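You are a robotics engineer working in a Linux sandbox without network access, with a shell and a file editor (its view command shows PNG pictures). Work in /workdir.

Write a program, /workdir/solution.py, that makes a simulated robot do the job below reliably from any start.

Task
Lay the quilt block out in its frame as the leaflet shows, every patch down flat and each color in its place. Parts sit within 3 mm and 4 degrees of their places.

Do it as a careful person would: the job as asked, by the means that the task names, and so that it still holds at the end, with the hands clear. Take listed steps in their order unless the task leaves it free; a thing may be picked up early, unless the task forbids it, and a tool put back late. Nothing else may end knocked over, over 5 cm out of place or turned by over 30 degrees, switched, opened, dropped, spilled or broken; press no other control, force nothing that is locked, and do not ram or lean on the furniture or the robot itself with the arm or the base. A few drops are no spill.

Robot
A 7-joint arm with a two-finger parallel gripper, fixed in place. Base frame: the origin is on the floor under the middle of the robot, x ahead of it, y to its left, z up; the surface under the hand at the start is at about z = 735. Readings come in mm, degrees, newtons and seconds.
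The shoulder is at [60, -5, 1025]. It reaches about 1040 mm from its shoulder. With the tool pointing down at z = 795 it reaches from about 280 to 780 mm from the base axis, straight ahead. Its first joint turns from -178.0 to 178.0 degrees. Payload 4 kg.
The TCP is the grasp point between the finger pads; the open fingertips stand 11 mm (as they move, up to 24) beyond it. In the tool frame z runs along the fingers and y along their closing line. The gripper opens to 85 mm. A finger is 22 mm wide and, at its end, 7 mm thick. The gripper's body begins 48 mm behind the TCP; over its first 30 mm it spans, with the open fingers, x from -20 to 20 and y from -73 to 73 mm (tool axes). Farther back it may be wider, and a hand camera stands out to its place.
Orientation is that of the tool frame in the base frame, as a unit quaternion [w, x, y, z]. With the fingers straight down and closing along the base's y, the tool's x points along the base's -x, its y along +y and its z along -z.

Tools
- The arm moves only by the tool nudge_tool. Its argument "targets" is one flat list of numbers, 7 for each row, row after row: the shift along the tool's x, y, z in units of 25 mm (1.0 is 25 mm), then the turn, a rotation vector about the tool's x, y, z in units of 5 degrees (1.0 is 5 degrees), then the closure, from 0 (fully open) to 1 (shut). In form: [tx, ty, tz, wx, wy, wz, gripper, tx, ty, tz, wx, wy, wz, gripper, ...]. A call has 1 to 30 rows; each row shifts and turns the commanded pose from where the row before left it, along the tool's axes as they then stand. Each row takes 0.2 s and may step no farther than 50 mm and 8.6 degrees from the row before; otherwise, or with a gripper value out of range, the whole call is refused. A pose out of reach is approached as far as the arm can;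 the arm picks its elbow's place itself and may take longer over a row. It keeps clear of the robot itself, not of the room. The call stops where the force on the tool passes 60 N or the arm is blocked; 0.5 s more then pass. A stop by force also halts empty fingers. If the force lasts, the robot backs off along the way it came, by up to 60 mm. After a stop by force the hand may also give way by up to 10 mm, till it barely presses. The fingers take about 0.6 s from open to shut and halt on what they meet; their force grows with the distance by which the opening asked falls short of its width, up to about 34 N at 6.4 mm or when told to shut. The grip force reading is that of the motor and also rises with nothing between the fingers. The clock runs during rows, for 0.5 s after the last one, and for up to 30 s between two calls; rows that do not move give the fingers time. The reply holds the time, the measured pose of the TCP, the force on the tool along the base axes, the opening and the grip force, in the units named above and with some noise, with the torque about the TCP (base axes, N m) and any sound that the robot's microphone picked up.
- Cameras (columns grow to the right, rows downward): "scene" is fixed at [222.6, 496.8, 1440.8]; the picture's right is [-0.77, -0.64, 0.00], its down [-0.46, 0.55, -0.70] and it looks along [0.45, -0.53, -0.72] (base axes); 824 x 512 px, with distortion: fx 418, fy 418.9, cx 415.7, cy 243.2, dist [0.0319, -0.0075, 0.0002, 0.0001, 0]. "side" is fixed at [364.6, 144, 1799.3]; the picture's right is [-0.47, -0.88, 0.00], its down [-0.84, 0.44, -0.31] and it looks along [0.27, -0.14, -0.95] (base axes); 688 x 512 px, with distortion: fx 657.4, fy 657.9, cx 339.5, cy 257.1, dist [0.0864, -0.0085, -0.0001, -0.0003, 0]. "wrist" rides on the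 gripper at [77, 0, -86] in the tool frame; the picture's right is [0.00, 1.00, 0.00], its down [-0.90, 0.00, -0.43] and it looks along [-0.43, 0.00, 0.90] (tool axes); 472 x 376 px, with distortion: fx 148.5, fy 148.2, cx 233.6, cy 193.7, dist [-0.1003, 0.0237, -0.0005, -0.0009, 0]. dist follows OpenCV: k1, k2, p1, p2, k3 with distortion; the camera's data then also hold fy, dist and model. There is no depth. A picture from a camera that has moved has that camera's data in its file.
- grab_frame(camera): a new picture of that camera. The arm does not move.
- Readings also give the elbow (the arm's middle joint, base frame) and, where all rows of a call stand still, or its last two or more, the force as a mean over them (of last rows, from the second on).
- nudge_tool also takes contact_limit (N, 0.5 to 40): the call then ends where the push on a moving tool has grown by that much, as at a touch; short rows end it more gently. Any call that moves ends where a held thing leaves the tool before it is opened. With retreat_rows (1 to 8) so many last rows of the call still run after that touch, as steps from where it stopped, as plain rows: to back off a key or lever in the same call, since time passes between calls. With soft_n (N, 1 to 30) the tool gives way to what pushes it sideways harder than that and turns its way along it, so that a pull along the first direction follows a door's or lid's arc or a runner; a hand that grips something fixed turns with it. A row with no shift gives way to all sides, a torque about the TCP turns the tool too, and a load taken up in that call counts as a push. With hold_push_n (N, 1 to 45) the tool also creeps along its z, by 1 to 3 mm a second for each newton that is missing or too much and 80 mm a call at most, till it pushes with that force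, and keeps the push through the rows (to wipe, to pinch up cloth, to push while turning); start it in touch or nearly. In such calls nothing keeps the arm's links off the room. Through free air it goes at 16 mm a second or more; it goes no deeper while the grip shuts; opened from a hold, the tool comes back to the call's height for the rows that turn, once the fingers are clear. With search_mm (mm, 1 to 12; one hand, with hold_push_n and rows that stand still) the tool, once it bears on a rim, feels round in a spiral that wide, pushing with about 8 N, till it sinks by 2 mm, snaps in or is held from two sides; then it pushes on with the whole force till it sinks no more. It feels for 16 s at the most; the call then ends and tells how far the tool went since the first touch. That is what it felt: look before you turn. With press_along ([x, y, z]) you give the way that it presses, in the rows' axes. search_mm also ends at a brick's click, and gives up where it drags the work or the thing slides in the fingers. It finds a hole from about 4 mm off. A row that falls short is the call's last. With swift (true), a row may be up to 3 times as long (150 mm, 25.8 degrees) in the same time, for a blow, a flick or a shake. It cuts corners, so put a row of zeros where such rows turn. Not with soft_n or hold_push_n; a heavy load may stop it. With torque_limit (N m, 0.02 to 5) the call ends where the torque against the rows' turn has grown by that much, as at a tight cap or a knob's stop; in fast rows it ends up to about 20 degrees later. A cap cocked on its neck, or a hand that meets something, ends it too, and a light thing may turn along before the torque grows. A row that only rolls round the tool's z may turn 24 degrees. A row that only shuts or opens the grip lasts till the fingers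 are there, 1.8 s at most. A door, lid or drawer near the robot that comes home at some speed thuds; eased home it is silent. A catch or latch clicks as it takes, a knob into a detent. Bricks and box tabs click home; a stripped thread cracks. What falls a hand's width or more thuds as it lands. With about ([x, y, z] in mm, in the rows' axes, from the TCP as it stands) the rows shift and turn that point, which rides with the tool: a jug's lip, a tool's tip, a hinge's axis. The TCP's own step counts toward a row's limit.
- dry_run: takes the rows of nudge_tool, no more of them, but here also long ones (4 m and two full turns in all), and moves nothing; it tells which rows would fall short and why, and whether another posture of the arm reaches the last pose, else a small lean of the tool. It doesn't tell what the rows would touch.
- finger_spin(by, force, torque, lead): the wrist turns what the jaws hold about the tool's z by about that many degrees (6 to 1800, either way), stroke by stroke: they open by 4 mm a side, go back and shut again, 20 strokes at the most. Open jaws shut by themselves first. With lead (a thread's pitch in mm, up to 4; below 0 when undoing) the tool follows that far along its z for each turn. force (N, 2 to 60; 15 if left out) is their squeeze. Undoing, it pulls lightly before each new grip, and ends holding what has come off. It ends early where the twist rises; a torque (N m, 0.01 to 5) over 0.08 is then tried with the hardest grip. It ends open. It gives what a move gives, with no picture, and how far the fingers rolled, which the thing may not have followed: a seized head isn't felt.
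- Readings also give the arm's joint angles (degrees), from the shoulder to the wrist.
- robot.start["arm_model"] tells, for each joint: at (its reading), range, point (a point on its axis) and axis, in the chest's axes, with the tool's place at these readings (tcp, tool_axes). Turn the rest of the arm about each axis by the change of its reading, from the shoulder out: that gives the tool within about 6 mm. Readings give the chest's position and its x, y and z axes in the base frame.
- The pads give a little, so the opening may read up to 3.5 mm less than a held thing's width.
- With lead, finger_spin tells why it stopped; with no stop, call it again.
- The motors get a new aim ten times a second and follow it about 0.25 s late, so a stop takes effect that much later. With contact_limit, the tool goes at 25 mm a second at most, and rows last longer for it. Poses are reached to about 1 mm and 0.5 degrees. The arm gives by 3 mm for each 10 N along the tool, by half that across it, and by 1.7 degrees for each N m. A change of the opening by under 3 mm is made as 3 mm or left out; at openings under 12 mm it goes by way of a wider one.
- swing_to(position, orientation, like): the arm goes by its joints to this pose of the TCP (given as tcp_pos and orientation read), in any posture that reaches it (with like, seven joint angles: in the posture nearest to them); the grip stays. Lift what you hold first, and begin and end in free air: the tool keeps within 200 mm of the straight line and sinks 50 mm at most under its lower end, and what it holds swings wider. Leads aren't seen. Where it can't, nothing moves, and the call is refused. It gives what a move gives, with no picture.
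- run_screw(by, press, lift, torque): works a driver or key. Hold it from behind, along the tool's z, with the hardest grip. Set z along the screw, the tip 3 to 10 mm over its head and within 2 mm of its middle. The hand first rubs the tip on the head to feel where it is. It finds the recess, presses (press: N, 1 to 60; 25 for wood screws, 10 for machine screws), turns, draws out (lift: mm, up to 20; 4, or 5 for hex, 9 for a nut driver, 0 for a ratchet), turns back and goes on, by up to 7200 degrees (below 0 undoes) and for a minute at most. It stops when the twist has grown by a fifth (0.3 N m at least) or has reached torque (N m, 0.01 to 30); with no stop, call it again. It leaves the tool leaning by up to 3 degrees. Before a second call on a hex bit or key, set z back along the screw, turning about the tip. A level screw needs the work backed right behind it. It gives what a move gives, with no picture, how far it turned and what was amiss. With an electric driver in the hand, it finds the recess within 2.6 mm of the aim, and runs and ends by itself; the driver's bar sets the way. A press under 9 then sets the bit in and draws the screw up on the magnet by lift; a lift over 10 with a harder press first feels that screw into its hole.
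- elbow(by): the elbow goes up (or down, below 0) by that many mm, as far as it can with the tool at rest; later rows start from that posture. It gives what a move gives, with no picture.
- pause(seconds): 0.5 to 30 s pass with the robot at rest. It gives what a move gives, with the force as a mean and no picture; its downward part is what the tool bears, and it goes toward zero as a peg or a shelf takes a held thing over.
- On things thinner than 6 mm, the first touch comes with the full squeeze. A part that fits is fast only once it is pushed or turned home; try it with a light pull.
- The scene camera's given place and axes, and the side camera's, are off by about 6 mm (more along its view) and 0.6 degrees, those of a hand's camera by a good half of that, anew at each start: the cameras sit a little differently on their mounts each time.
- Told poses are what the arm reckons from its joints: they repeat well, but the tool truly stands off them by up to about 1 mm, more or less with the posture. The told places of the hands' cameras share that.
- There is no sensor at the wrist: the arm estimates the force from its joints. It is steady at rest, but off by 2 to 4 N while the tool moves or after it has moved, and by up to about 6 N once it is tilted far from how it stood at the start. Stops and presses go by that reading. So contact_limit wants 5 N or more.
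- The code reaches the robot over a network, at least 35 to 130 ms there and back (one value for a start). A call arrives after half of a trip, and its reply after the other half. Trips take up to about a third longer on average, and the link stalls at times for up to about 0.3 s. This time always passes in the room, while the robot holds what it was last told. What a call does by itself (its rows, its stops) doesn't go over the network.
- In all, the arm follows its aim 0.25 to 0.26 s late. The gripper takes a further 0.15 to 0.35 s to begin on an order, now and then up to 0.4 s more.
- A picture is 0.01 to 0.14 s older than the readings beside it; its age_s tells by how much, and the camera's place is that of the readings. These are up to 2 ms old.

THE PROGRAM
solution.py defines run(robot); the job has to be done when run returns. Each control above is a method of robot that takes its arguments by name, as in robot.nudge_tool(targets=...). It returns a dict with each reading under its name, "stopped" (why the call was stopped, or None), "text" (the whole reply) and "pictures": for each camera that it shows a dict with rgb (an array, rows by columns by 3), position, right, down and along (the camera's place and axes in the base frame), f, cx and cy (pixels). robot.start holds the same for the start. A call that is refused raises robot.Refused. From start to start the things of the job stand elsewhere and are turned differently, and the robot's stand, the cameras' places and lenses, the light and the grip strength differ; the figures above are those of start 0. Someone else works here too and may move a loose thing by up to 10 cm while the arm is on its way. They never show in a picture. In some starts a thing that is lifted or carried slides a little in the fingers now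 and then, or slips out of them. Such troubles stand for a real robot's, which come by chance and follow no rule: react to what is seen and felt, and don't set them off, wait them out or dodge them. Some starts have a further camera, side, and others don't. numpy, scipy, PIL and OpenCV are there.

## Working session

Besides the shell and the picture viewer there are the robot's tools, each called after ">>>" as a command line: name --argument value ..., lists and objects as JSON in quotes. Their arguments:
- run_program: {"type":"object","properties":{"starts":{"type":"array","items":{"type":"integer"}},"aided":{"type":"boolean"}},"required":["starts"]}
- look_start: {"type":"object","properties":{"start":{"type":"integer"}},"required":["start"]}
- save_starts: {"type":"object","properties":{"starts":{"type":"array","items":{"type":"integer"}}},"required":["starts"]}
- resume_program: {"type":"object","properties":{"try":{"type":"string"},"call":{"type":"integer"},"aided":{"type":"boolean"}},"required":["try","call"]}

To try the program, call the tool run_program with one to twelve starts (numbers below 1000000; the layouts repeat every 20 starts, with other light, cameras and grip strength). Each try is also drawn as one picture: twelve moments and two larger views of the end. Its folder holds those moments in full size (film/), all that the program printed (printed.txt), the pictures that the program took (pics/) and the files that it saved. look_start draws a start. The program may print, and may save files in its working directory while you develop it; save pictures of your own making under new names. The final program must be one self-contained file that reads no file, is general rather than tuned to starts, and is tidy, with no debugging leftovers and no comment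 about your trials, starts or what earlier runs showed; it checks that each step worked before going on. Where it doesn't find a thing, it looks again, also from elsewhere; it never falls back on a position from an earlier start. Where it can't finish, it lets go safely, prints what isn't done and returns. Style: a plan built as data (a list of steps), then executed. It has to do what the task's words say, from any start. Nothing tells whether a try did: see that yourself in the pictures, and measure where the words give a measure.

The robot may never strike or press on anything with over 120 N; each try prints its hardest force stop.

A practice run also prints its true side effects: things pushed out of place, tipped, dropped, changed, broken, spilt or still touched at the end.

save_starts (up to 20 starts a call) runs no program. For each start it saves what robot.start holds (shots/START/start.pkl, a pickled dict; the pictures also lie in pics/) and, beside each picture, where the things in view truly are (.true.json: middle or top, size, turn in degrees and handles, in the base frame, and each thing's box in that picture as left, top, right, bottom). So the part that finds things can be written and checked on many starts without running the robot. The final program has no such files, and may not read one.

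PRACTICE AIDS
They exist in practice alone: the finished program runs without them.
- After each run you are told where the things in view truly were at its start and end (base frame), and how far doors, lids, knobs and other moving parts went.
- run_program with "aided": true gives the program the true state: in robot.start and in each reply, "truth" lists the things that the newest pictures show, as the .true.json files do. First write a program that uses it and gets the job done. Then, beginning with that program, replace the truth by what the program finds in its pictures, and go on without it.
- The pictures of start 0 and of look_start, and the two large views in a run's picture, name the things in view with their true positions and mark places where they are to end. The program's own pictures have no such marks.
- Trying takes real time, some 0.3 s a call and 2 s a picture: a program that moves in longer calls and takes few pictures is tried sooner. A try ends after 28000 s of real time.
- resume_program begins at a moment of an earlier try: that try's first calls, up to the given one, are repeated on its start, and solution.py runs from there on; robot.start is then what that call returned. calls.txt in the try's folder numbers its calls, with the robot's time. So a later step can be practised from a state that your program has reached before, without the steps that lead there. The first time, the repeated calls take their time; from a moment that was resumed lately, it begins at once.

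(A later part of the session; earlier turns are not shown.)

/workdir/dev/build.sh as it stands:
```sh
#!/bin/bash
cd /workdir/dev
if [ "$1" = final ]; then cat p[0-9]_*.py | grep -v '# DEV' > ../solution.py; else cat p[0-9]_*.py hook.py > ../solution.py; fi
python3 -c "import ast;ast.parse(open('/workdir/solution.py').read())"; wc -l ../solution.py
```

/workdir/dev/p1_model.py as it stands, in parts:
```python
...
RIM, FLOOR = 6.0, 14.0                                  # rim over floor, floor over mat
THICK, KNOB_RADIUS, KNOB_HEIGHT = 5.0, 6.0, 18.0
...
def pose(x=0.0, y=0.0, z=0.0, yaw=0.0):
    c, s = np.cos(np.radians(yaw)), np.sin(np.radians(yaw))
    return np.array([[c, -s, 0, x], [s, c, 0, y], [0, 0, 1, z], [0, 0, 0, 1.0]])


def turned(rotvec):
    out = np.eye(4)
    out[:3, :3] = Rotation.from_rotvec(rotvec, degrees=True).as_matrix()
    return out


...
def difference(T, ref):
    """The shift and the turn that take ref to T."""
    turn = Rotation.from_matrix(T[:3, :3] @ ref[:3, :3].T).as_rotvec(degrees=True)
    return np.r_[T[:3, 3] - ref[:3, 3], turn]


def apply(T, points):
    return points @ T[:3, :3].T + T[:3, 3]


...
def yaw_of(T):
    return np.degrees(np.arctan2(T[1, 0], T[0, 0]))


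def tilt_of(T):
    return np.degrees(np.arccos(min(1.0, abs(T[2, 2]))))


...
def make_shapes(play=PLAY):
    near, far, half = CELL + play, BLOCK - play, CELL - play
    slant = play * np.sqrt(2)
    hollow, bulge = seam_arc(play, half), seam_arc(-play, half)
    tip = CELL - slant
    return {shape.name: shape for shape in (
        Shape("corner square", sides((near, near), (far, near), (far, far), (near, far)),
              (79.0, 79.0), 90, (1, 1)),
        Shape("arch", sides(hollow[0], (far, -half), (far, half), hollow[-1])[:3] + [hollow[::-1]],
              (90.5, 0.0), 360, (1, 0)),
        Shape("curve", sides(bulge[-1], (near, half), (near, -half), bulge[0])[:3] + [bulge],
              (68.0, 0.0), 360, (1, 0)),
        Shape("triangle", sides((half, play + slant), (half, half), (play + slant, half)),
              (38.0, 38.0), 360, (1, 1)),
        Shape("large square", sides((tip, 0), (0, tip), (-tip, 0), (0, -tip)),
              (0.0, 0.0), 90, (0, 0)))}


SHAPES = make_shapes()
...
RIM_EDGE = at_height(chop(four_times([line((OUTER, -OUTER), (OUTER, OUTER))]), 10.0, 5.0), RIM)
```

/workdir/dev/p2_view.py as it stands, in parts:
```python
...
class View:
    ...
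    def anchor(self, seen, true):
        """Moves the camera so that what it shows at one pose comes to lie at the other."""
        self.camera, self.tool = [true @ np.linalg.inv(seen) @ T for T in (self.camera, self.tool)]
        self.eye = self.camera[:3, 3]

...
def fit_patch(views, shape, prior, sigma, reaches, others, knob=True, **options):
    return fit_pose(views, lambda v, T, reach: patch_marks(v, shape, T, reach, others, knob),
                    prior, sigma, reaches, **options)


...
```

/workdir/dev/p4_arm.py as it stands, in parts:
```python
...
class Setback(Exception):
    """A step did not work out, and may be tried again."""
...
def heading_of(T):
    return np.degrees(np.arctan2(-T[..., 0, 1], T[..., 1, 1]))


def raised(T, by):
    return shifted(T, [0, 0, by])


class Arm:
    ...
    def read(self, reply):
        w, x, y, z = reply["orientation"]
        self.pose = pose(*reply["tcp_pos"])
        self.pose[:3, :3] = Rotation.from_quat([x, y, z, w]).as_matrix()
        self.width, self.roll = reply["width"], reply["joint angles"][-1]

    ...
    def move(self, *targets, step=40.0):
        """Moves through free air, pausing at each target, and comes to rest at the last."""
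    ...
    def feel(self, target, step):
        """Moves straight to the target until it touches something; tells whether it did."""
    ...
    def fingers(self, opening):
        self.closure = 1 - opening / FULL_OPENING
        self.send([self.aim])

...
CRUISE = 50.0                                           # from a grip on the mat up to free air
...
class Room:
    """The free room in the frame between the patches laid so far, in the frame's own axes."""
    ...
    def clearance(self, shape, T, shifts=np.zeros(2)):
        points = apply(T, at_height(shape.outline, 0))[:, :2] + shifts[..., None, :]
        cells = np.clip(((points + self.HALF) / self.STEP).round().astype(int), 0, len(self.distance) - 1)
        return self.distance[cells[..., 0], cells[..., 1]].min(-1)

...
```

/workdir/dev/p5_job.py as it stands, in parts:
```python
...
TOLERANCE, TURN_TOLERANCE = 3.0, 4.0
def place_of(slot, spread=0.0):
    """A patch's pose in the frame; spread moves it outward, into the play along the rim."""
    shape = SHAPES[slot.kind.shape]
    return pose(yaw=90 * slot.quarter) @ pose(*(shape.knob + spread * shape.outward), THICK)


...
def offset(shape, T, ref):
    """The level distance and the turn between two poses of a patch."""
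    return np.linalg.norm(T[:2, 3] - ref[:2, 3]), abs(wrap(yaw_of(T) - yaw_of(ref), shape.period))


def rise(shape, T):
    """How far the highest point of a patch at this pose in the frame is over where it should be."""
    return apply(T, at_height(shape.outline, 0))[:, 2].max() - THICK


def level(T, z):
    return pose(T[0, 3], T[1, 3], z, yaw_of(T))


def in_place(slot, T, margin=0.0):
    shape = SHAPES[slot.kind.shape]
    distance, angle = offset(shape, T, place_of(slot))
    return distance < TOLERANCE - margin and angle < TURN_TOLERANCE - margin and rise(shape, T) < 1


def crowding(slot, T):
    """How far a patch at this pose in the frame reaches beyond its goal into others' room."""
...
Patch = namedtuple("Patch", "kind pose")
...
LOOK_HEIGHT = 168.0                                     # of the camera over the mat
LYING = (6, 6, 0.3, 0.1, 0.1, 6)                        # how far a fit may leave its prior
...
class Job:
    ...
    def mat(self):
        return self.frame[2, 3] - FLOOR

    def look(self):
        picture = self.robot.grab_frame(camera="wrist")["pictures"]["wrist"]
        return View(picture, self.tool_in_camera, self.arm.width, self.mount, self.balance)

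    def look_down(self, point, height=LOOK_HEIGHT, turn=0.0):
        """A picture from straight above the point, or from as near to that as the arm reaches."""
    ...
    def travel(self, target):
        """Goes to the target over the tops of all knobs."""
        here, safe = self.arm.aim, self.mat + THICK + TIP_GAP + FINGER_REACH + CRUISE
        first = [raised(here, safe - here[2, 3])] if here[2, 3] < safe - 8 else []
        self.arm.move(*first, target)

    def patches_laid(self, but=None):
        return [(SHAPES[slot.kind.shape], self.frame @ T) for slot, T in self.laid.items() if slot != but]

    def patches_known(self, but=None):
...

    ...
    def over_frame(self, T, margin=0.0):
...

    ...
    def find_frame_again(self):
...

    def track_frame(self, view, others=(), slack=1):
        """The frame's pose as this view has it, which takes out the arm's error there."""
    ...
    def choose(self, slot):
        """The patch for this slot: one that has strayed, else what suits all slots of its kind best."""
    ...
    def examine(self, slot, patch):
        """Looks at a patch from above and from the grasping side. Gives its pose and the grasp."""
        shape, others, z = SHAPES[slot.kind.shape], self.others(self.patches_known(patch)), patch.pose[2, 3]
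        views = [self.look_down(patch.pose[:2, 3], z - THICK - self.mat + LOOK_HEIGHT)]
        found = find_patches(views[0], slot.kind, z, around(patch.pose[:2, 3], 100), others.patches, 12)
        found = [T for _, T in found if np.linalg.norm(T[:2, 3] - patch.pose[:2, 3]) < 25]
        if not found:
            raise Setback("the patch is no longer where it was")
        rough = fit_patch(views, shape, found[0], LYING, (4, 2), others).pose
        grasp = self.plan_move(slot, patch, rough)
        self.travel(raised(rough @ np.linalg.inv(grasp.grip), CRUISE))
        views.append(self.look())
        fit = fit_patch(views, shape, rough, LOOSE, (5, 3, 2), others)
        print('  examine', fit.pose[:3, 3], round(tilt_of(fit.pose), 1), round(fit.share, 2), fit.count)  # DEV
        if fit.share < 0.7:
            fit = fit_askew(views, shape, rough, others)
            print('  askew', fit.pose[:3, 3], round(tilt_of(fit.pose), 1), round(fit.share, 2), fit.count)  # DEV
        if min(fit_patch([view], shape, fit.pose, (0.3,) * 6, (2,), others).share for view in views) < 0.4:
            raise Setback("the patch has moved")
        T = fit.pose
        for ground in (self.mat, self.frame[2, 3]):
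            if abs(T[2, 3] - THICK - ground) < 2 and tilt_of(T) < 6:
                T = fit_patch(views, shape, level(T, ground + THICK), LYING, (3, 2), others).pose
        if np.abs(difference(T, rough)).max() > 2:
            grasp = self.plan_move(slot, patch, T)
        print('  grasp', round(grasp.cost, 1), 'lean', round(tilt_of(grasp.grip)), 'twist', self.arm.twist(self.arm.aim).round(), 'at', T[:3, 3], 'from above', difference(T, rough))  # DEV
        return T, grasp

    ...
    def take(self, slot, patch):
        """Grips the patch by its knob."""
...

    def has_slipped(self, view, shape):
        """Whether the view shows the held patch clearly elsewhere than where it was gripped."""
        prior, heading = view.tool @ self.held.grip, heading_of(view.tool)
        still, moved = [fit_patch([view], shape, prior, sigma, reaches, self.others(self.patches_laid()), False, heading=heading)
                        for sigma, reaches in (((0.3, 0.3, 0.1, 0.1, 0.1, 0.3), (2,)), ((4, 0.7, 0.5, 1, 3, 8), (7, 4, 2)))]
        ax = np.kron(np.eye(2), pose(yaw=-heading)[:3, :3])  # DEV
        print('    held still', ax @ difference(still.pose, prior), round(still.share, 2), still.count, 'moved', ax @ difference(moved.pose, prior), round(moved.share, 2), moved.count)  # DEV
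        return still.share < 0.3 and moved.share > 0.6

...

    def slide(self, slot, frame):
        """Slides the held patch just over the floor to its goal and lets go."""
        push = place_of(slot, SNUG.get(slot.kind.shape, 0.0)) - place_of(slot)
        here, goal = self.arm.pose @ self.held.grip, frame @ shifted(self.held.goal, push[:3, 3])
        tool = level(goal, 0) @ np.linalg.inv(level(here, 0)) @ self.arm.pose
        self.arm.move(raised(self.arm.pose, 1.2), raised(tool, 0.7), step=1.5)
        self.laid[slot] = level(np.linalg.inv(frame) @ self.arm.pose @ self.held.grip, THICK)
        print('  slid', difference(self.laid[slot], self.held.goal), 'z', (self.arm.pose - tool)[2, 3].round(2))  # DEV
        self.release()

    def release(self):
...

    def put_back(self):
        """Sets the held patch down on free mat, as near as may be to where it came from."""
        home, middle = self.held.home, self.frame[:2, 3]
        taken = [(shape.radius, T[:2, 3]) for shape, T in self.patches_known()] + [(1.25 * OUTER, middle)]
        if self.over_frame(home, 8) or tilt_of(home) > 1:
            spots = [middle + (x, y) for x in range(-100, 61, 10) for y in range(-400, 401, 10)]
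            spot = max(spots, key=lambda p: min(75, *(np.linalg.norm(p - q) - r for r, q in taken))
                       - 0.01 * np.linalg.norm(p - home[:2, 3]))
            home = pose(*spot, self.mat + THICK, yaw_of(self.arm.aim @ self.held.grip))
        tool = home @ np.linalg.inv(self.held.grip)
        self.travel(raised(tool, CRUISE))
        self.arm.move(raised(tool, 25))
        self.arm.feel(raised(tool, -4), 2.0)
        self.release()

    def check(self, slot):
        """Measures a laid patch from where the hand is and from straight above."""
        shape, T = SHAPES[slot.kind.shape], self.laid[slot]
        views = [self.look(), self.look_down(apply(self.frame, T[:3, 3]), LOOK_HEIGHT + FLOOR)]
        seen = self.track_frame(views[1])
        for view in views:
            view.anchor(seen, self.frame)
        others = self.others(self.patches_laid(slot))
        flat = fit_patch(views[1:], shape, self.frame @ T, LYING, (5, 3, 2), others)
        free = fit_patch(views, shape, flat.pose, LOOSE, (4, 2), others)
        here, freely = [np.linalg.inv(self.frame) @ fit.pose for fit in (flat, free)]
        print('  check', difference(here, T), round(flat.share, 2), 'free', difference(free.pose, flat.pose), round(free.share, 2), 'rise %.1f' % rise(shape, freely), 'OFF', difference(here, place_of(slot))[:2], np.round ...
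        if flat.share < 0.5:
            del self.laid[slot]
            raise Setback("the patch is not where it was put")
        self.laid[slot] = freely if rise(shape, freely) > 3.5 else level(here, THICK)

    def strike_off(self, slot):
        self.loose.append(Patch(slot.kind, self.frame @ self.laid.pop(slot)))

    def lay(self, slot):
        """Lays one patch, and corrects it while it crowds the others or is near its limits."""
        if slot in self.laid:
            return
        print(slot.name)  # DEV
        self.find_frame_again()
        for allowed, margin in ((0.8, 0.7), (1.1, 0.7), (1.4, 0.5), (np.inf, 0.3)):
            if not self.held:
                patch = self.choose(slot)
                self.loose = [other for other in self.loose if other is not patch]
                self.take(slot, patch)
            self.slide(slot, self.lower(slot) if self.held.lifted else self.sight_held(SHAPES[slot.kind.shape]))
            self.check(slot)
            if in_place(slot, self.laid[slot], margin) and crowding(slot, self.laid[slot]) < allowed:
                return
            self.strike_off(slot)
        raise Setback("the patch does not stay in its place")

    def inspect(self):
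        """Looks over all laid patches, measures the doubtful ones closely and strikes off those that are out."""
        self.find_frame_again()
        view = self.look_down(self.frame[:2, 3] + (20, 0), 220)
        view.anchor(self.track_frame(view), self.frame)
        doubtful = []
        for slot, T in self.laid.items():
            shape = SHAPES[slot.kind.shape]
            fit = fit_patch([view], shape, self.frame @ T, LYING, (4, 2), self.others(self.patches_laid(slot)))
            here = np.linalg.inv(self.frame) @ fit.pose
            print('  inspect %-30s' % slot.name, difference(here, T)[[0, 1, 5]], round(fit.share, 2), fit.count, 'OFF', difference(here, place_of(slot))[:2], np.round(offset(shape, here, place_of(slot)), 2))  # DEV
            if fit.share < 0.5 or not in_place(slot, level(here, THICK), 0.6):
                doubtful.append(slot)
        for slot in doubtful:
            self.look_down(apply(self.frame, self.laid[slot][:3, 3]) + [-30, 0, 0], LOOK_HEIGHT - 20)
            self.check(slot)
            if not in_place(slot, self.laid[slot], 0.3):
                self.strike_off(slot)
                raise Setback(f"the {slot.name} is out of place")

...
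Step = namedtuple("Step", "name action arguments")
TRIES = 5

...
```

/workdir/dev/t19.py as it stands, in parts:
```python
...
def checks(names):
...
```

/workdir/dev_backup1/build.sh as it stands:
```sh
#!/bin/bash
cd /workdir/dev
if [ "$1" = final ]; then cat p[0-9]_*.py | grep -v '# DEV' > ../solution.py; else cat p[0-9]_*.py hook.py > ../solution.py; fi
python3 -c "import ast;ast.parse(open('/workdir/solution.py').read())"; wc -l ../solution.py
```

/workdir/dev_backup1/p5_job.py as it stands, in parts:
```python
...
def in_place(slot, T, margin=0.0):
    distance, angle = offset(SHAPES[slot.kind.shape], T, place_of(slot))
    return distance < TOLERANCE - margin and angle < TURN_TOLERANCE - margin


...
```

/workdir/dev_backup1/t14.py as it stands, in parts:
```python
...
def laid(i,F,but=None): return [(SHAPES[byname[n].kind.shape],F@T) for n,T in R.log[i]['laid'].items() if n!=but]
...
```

```bash
cd /workdir/dev; python3 - <<'E'
s=open('p1_model.py').read()
s=s.replace("(68.0, 0.0), 360","(67.5, 0.0), 360")
open('p1_model.py','w').write(s)
s=open('p5_job.py').read()
s=s.replace(''' and angle < TURN_TOLERANCE - margin and rise(shape, T) < 1
''',''' and angle < TURN_TOLERANCE - margin
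''')
s=s.replace('''    shape = SHAPES[slot.kind.shape]
    distance, angle = offset(shape, T, place_of(slot))
''','''    distance, angle = offset(SHAPES[slot.kind.shape], T, place_of(slot))
''')
s=s.replace('''        T = fit.pose
        for ground in (self.mat, self.frame[2, 3]):
            if abs(T[2, 3] - THICK - ground) < 2 and tilt_of(T) < 6:
                T = fit_patch(views, shape, level(T, ground + THICK), LYING, (3, 2), others).pose
''','''        T, ground = fit.pose, self.frame[2, 3] if self.over_frame(fit.pose) else self.mat
        if -4 < T[2, 3] - THICK - ground < 2 and tilt_of(T) < 7:
            T = fit_patch(views, shape, level(T, ground + THICK), LYING, (3, 2), others).pose
''')
a=s.index('    def has_slipped(self'); b=s.index('    def slide(self')
s=s[:a]+'''    def follow_slip(self, view, shape):
        """Corrects the grip if the view shows the held patch clearly shifted or turned in the fingers."""
        prior, heading = view.tool @ self.held.grip, heading_of(view.tool)
        still, moved = [fit_patch([view], shape, prior, sigma, reaches, self.others(), False, heading=heading)
                        for sigma, reaches in (((0.3, 0.3, 0.1, 0.1, 0.1, 0.2), (2,)), ((4, 0.5, 0.1, 0.1, 0.1, 8), (7, 4, 2)))]
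        ax = np.kron(np.eye(2), pose(yaw=-heading)[:3, :3])  # DEV
        print('    held still', (ax @ difference(still.pose, prior))[[0, 1, 5]], round(still.share, 2), still.count, 'moved', (ax @ difference(moved.pose, prior))[[0, 1, 5]], round(moved.share, 2), moved.count)  # DEV
        if moved.share > max(0.7, still.share + 0.25):
            print('    SLIP')  # DEV
            self.held = self.held._replace(grip=np.linalg.inv(view.tool) @ moved.pose)

    def frame_under_hand(self, view, shape):
        return self.track_frame(view, [(shape, view.tool @ self.held.grip)])

    def lower(self, slot):
        """Lowers the held patch into free room beside its goal. Gives the frame's pose as the hand has it."""
        shape, goal = SHAPES[slot.kind.shape], self.held.goal
        room, blocked = Room([(SHAPES[s.kind.shape], T) for s, T in self.laid.items()]), []
        self.travel(raised(self.frame @ room.entry(shape, goal, blocked) @ np.linalg.inv(self.held.grip), CRUISE - FLOOR))
        view = self.look()
        self.follow_slip(view, shape)
        frame = self.frame_under_hand(view, shape)
        for seated in (1.3, 1.5, 1.8, 2.0):
            entry = room.entry(shape, goal, blocked)
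            tool = frame @ entry @ np.linalg.inv(self.held.grip)
            self.arm.move(raised(tool, 10), step=12)
            self.arm.feel(raised(tool, -3), 1.5)
            here = np.linalg.inv(frame) @ self.arm.pose @ self.held.grip
            print('  touch', 'entry', (entry - goal)[:2, 3], room.clearance(shape, entry).round(2), 'off', difference(here, entry), room.clearance(shape, here).round(2))  # DEV
            if here[2, 3] < THICK + seated:
                return frame
            blocked.append(here)
            self.arm.move(raised(self.arm.aim, 8))
            if here[2, 3] > THICK + 2 and room.clearance(shape, here) > 2:
                break
        self.put_back()
        raise Setback("the patch does not go down")

'''+s[b:]
a=s.index('    def put_back(self):'); b=s.index('    def inspect(self):')
s=s[:a]+'''    def put_back(self):
        """Sets the held patch down where it came from, or else on the nearest free part of the mat."""
        home = self.held.home
        if self.over_frame(home, 8) or tilt_of(home) > 1:
            taken = np.concatenate([apply(self.frame, RIM_EDGE[:, 4] * [k, k, 1]) for k in (0.5, 1)]
                                   + [apply(T, shape.pieces[:, 4]) for shape, T in self.patches_known()])[:, :2]
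            spots = self.frame[:2, 3] + np.mgrid[-100:61:10, -400:401:10].reshape(2, -1).T
            room = np.linalg.norm(spots[:, None] - taken, axis=-1).min(1)
            spot = spots[np.argmax(np.minimum(room, 75) - 0.01 * np.linalg.norm(spots - home[:2, 3], axis=1))]
            home = pose(*spot, self.mat + THICK, yaw_of(self.arm.aim @ self.held.grip))
        tool = home @ np.linalg.inv(self.held.grip)
        self.travel(raised(tool, CRUISE))
        self.arm.move(raised(tool, 25))
        self.arm.feel(raised(tool, -4), 2.0)
        self.release()

    def check(self, slot):
        """Measures a laid patch from where the hand is and from straight above. Gives how far it stands up."""
        shape, T = SHAPES[slot.kind.shape], self.laid[slot]
        views = [self.look(), self.look_down(apply(self.frame, T[:3, 3]), LOOK_HEIGHT + FLOOR)]
        seen = self.track_frame(views[1])
        for view in views:
            view.anchor(seen, self.frame)
        others = self.others(self.patches_laid(slot))
        flat = fit_patch(views, shape, self.frame @ T, LYING, (5, 3, 2), others)
        free = fit_patch(views, shape, flat.pose, (6, 6, 4, 2, 2, 6), (3, 2), others)
        here, freely = [np.linalg.inv(self.frame) @ fit.pose for fit in (flat, free)]
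        print('  check', difference(here, T)[[0, 1, 5]], round(flat.share, 2), 'free', difference(free.pose, flat.pose)[2:5], round(free.share, 2), 'rise %.1f' % rise(shape, freely), 'OFF', difference(here, place_of(slot))[:2], np.round(offset(shape, here, place_of(slot)), 2), 'crowd', round(crowding(slot, here), 2))  # DEV
        if max(flat.share, free.share) < 0.5:
            del self.laid[slot]
            raise Setback("the patch is not where it was put")
        self.laid[slot] = level(here, THICK)
        return rise(shape, freely) if free.count > flat.count else 0.0

    def strike_off(self, slot, up):
        self.loose.append(Patch(slot.kind, raised(self.frame @ self.laid.pop(slot), up if up > 3.5 else 0)))

    def lay(self, slot):
        """Lays one patch, and corrects it while it crowds the others, stands up or is near its limits."""
        if slot in self.laid:
            return
        print(slot.name)  # DEV
        self.find_frame_again()
        for crowd, height, margin in ((0.9, 3.5, 0.7), (1.1, 4.0, 0.7), (1.4, 4.5, 0.5), (np.inf, 4.5, 0.3)):
            if not self.held:
                patch = self.choose(slot)
                self.loose = [other for other in self.loose if other is not patch]
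                self.take(slot, patch)
            if tilt_of(self.held.home) > 1:
                self.put_back()
                raise Setback("the patch lay askew and has to be taken anew")
            self.slide(slot, self.lower(slot) if self.held.lifted
                       else self.frame_under_hand(self.look(), SHAPES[slot.kind.shape]))
            up = self.check(slot)
            if in_place(slot, self.laid[slot], margin) and crowding(slot, self.laid[slot]) < crowd and up < height:
                return
            self.strike_off(slot, up)
        raise Setback("the patch does not stay in its place")

'''+s[b:]
s=s.replace('''            self.check(slot)
            if not in_place(slot, self.laid[slot], 0.3):
                self.strike_off(slot)
''','''            up = self.check(slot)
            if up > 4.5 or not in_place(slot, self.laid[slot], 0.3):
                self.strike_off(slot, up)
''')
s=s.replace("TRIES = 5","TRIES = 8")
open('p5_job.py','w').write(s)
E
cat > t19b.py <<'E'
from t19 import *
rows=[]
for name,i,n,sl,sh,v,w,F,O,T in checks(sys.argv[1:] or ('005','006_start1','006_start2')):
    T=T@pose(-.5) if sh.name=='curve' and name[:3]<='006' else T
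    flat=fit_patch([v,w],sh,F@T,LYING,(5,3,2),O); free=fit_patch([v,w],sh,flat.pose,(6,6,4,2,2,6),(3,2),O)
    r=rise(sh,np.linalg.inv(F)@free.pose)
    # fake: one end up by 5
    ang=np.degrees(5/(np.ptp(sh.outline[:,1]))); out=[]
    for sg in (1,-1):
        G=F@T@pose(z=-2.5)@turned([sg*ang,0,0])@np.linalg.inv(F@T); vs=[]
        import copy
        for u in (v,w): u=copy.copy(u); u.anchor(G,np.eye(4)); vs.append(u)
        fl=fit_patch(vs,sh,F@T,LYING,(5,3,2),O); fr=fit_patch(vs,sh,fl.pose,(6,6,4,2,2,6),(3,2),O)
        out.append('%.2f %+d %.1f'%(fl.share,fr.count-fl.count,rise(sh,np.linalg.inv(F)@fr.pose)))
    print(name[-6:],i,'%-30s'%n,'%.2f'%flat.share,difference(flat.pose,F@T)[[0,1,5]],'free %+d'%(free.count-flat.count),'rise %.1f'%r,'   FAKE',*out)
E
python3 t19b.py
```

```text
005 14 far left teal corner square    1.00 [-0.15 -0.1  -0.32] free +0 rise 0.2    FAKE 0.67 +12 4.8 0.61 +15 4.9
005 20 near left pink corner square   1.00 [0.3  0.21 0.28] free +0 rise 0.0    FAKE 0.73 +11 4.7 0.64 +14 4.6
005 26 near right teal corner square  1.00 [0.96 0.47 0.19] free +0 rise 1.2    FAKE 0.70 +10 6.2 0.82 +8 6.0
005 31 near right teal corner square  1.00 [0.82 0.91 0.38] free +0 rise 0.7    FAKE 0.73 +12 5.7 0.82 +9 5.3
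005 37 far right pink corner square   0.97 [-1.25  1.3  -0.22] free +1 rise -0.8    FAKE 0.74 +10 4.0 0.71 +12 3.7
005 47 far navy arch                  0.89 [-0.27  0.09  0.11] free +0 rise 1.3    FAKE 0.69 +10 4.7 0.75 +8 6.3
005 53 left navy arch                 0.90 [-0.42 -0.09  0.4 ] free +0 rise -0.2    FAKE 0.83 +4 4.3 0.81 +6 4.5
005 59 near navy arch                 0.92 [-0.2  -0.34 -0.03] free +1 rise 2.0    FAKE 0.66 +18 6.7 0.86 +5 4.8
005 65 right navy arch                0.93 [-0.09  1.03 -0.  ] free +0 rise 2.5    FAKE 0.71 +13 8.3 0.73 +11 5.8
005 73 far cream curve                1.00 [-0.67  0.35  0.52] free +0 rise 0.7    FAKE 0.83 +6 6.5 0.79 +6 6.1
005 79 left cream curve               1.00 [ 0.25 -0.3  -0.23] free +0 rise -0.1    FAKE 0.92 +1 4.8 0.92 +0 5.2
005 85 near cream curve               0.87 [-0.61  0.33  0.09] free +2 rise 0.5    FAKE 0.79 +6 5.1 0.77 +6 4.6
005 91 right cream curve              0.90 [ 0.02 -0.05 -0.37] free +2 rise 1.8    FAKE 0.67 +10 7.7 0.69 +12 6.3
start1 14 far left teal corner square    1.00 [-0.19 -0.3  -0.72] free +0 rise -0.1    FAKE 0.70 +13 4.7 0.73 +12 4.7
start1 25 near left pink corner square   0.94 [ 0.1   0.14 -0.04] free +0 rise 0.7    FAKE 0.72 +11 5.3 0.69 +11 4.7
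start1 31 near right teal corner square  1.00 [-0.33 -0.09  0.26] free +0 rise 0.2    FAKE 0.64 +14 4.9 0.67 +14 4.8
start1 37 far right pink corner square   1.00 [-0.2  -0.11  0.2 ] free +0 rise 0.4    FAKE 0.80 +9 4.7 0.73 +11 5.0
start1 44 far navy arch                  0.95 [-0.2   0.23 -0.1 ] free +0 rise 0.7    FAKE 0.83 +8 4.4 0.82 +8 5.9
start1 50 left navy arch                 0.97 [-0.2   0.92  0.28] free -1 rise 0.0    FAKE 0.84 +6 4.5 0.80 +10 5.0
start1 56 near navy arch                 0.92 [-0.19  0.18 -0.13] free +0 rise 1.8    FAKE 0.68 +15 6.7 0.71 +15 6.0
start1 70 near navy arch                 0.95 [0.05 0.05 0.1 ] free +0 rise 0.9    FAKE 0.77 +13 5.9 0.78 +12 6.1
start1 88 near navy arch                 0.97 [-1.17 -0.44  0.32] free +0 rise 2.0    FAKE 0.69 +18 6.9 0.70 +18 6.2
start2 14 far left teal corner square    1.00 [-0.26  0.33 -0.06] free +0 rise -1.3    FAKE 0.78 +10 3.4 0.87 +8 3.4
start2 20 near left pink corner square   0.97 [ 0.8  -0.46 -0.17] free +1 rise -0.5    FAKE 0.75 +10 4.2 0.80 +10 3.7
start2 26 near right teal corner square  1.00 [-0.17 -0.53 -0.13] free +0 rise -1.5    FAKE 0.74 +11 3.3 0.78 +11 3.2
start2 32 far right pink corner square   0.91 [-0.38  0.44  0.7 ] free +0 rise 0.2    FAKE 0.78 +7 5.0 0.61 +12 4.4
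start2 39 far navy arch                  0.95 [-0.46 -0.11 -0.11] free +0 rise -0.1    FAKE 0.85 +6 4.8 0.85 +6 5.2
start2 57 left navy arch                 0.97 [ 0.12 -0.5  -0.22] free +0 rise 0.9    FAKE 0.82 +9 5.9 0.82 +9 6.1
start2 62 left navy arch                 0.95 [ 0.26 -0.36  0.19] free +0 rise 1.4    FAKE 0.75 +10 6.3 0.76 +13 5.3
start2 68 near navy arch                 0.86 [ 0.18  0.05 -0.57] free +2 rise 0.9    FAKE 0.75 +8 5.2 0.68 +14 5.8
start2 74 right navy arch                0.97 [0.13 0.38 0.19] free +2 rise -0.5    FAKE 0.85 +8 4.1 0.82 +8 3.8
start2 81 far cream curve                0.96 [ 0.6  -0.13  0.06] free +1 rise 0.1    FAKE 0.84 +6 5.0 0.88 +2 5.3
start2 87 left cream curve               0.96 [ 0.01 -0.17 -0.25] free +0 rise 1.7    FAKE 0.78 +6 7.4 0.81 +3 6.3
start2 93 near cream curve               0.92 [-0.66 -0.55 -0.17] free +0 rise 0.5    FAKE 0.87 +2 4.1 0.85 +4 5.5
start2 99 right cream curve              0.86 [-0.45 -0.2   0.01] free +3 rise -1.4    FAKE 0.86 +5 2.5 0.82 +5 2.6
start2 106 far left pink triangle         0.86 [ 0.02 -0.95 -0.23] free +7 rise -0.8    FAKE 0.93 +5 2.5 0.80 +5 2.1
start2 111 far left pink triangle         0.91 [-0.51  0.7  -0.46] free +4 rise 0.5    FAKE 0.78 +9 5.5 0.74 +12 3.9
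start2 117 near left teal triangle        1.00 [-0.32  0.61 -0.27] free +1 rise 1.5    FAKE 0.55 +18 7.7 0.72 +10 5.5
start2 123 near right pink triangle       0.93 [ 0.15 -0.81 -0.42] free +1 rise -0.4    FAKE 0.90 +4 3.8 0.81 +6 5.9
start2 129 far right teal triangle        1.00 [ 0.54 -0.23 -0.32] free +0 rise 1.5    FAKE 0.91 +5 5.6 0.66 +18 6.0
start2 136 middle yellow large square     0.93 [ 0.21 -0.02 -0.13] free +1 rise -0.4    FAKE 0.85 +5 4.7 0.92 +0 2.6
```

```bash
cd /workdir/dev; sed -i 's/if free.count > flat.count else 0.0/if free.count >= flat.count else 0.0/; s/up if up > 3.5 else 0/up if up > 3 else 0/; s/((0.9, 3.5, 0.7), (1.1, 4.0, 0.7),/((0.9, 3.0, 0.7), (1.1, 3.5, 0.7),/' p5_job.py; ./build.sh
cat > summ.sh <<'E'
#!/bin/bash
for d in /workdir/runs/$1*; do echo "== $d"; grep -h "Setback\|stopped\|SLIP\|Not done\|laid out\|^cpu\|Error\|calibrated\|^floor" $d/printed.txt | cut -c1-200 | awk '/Not done/{n++; if(n>1) next} {print}'; done
E
chmod +x summ.sh
```

```text
1314 ../solution.py
```

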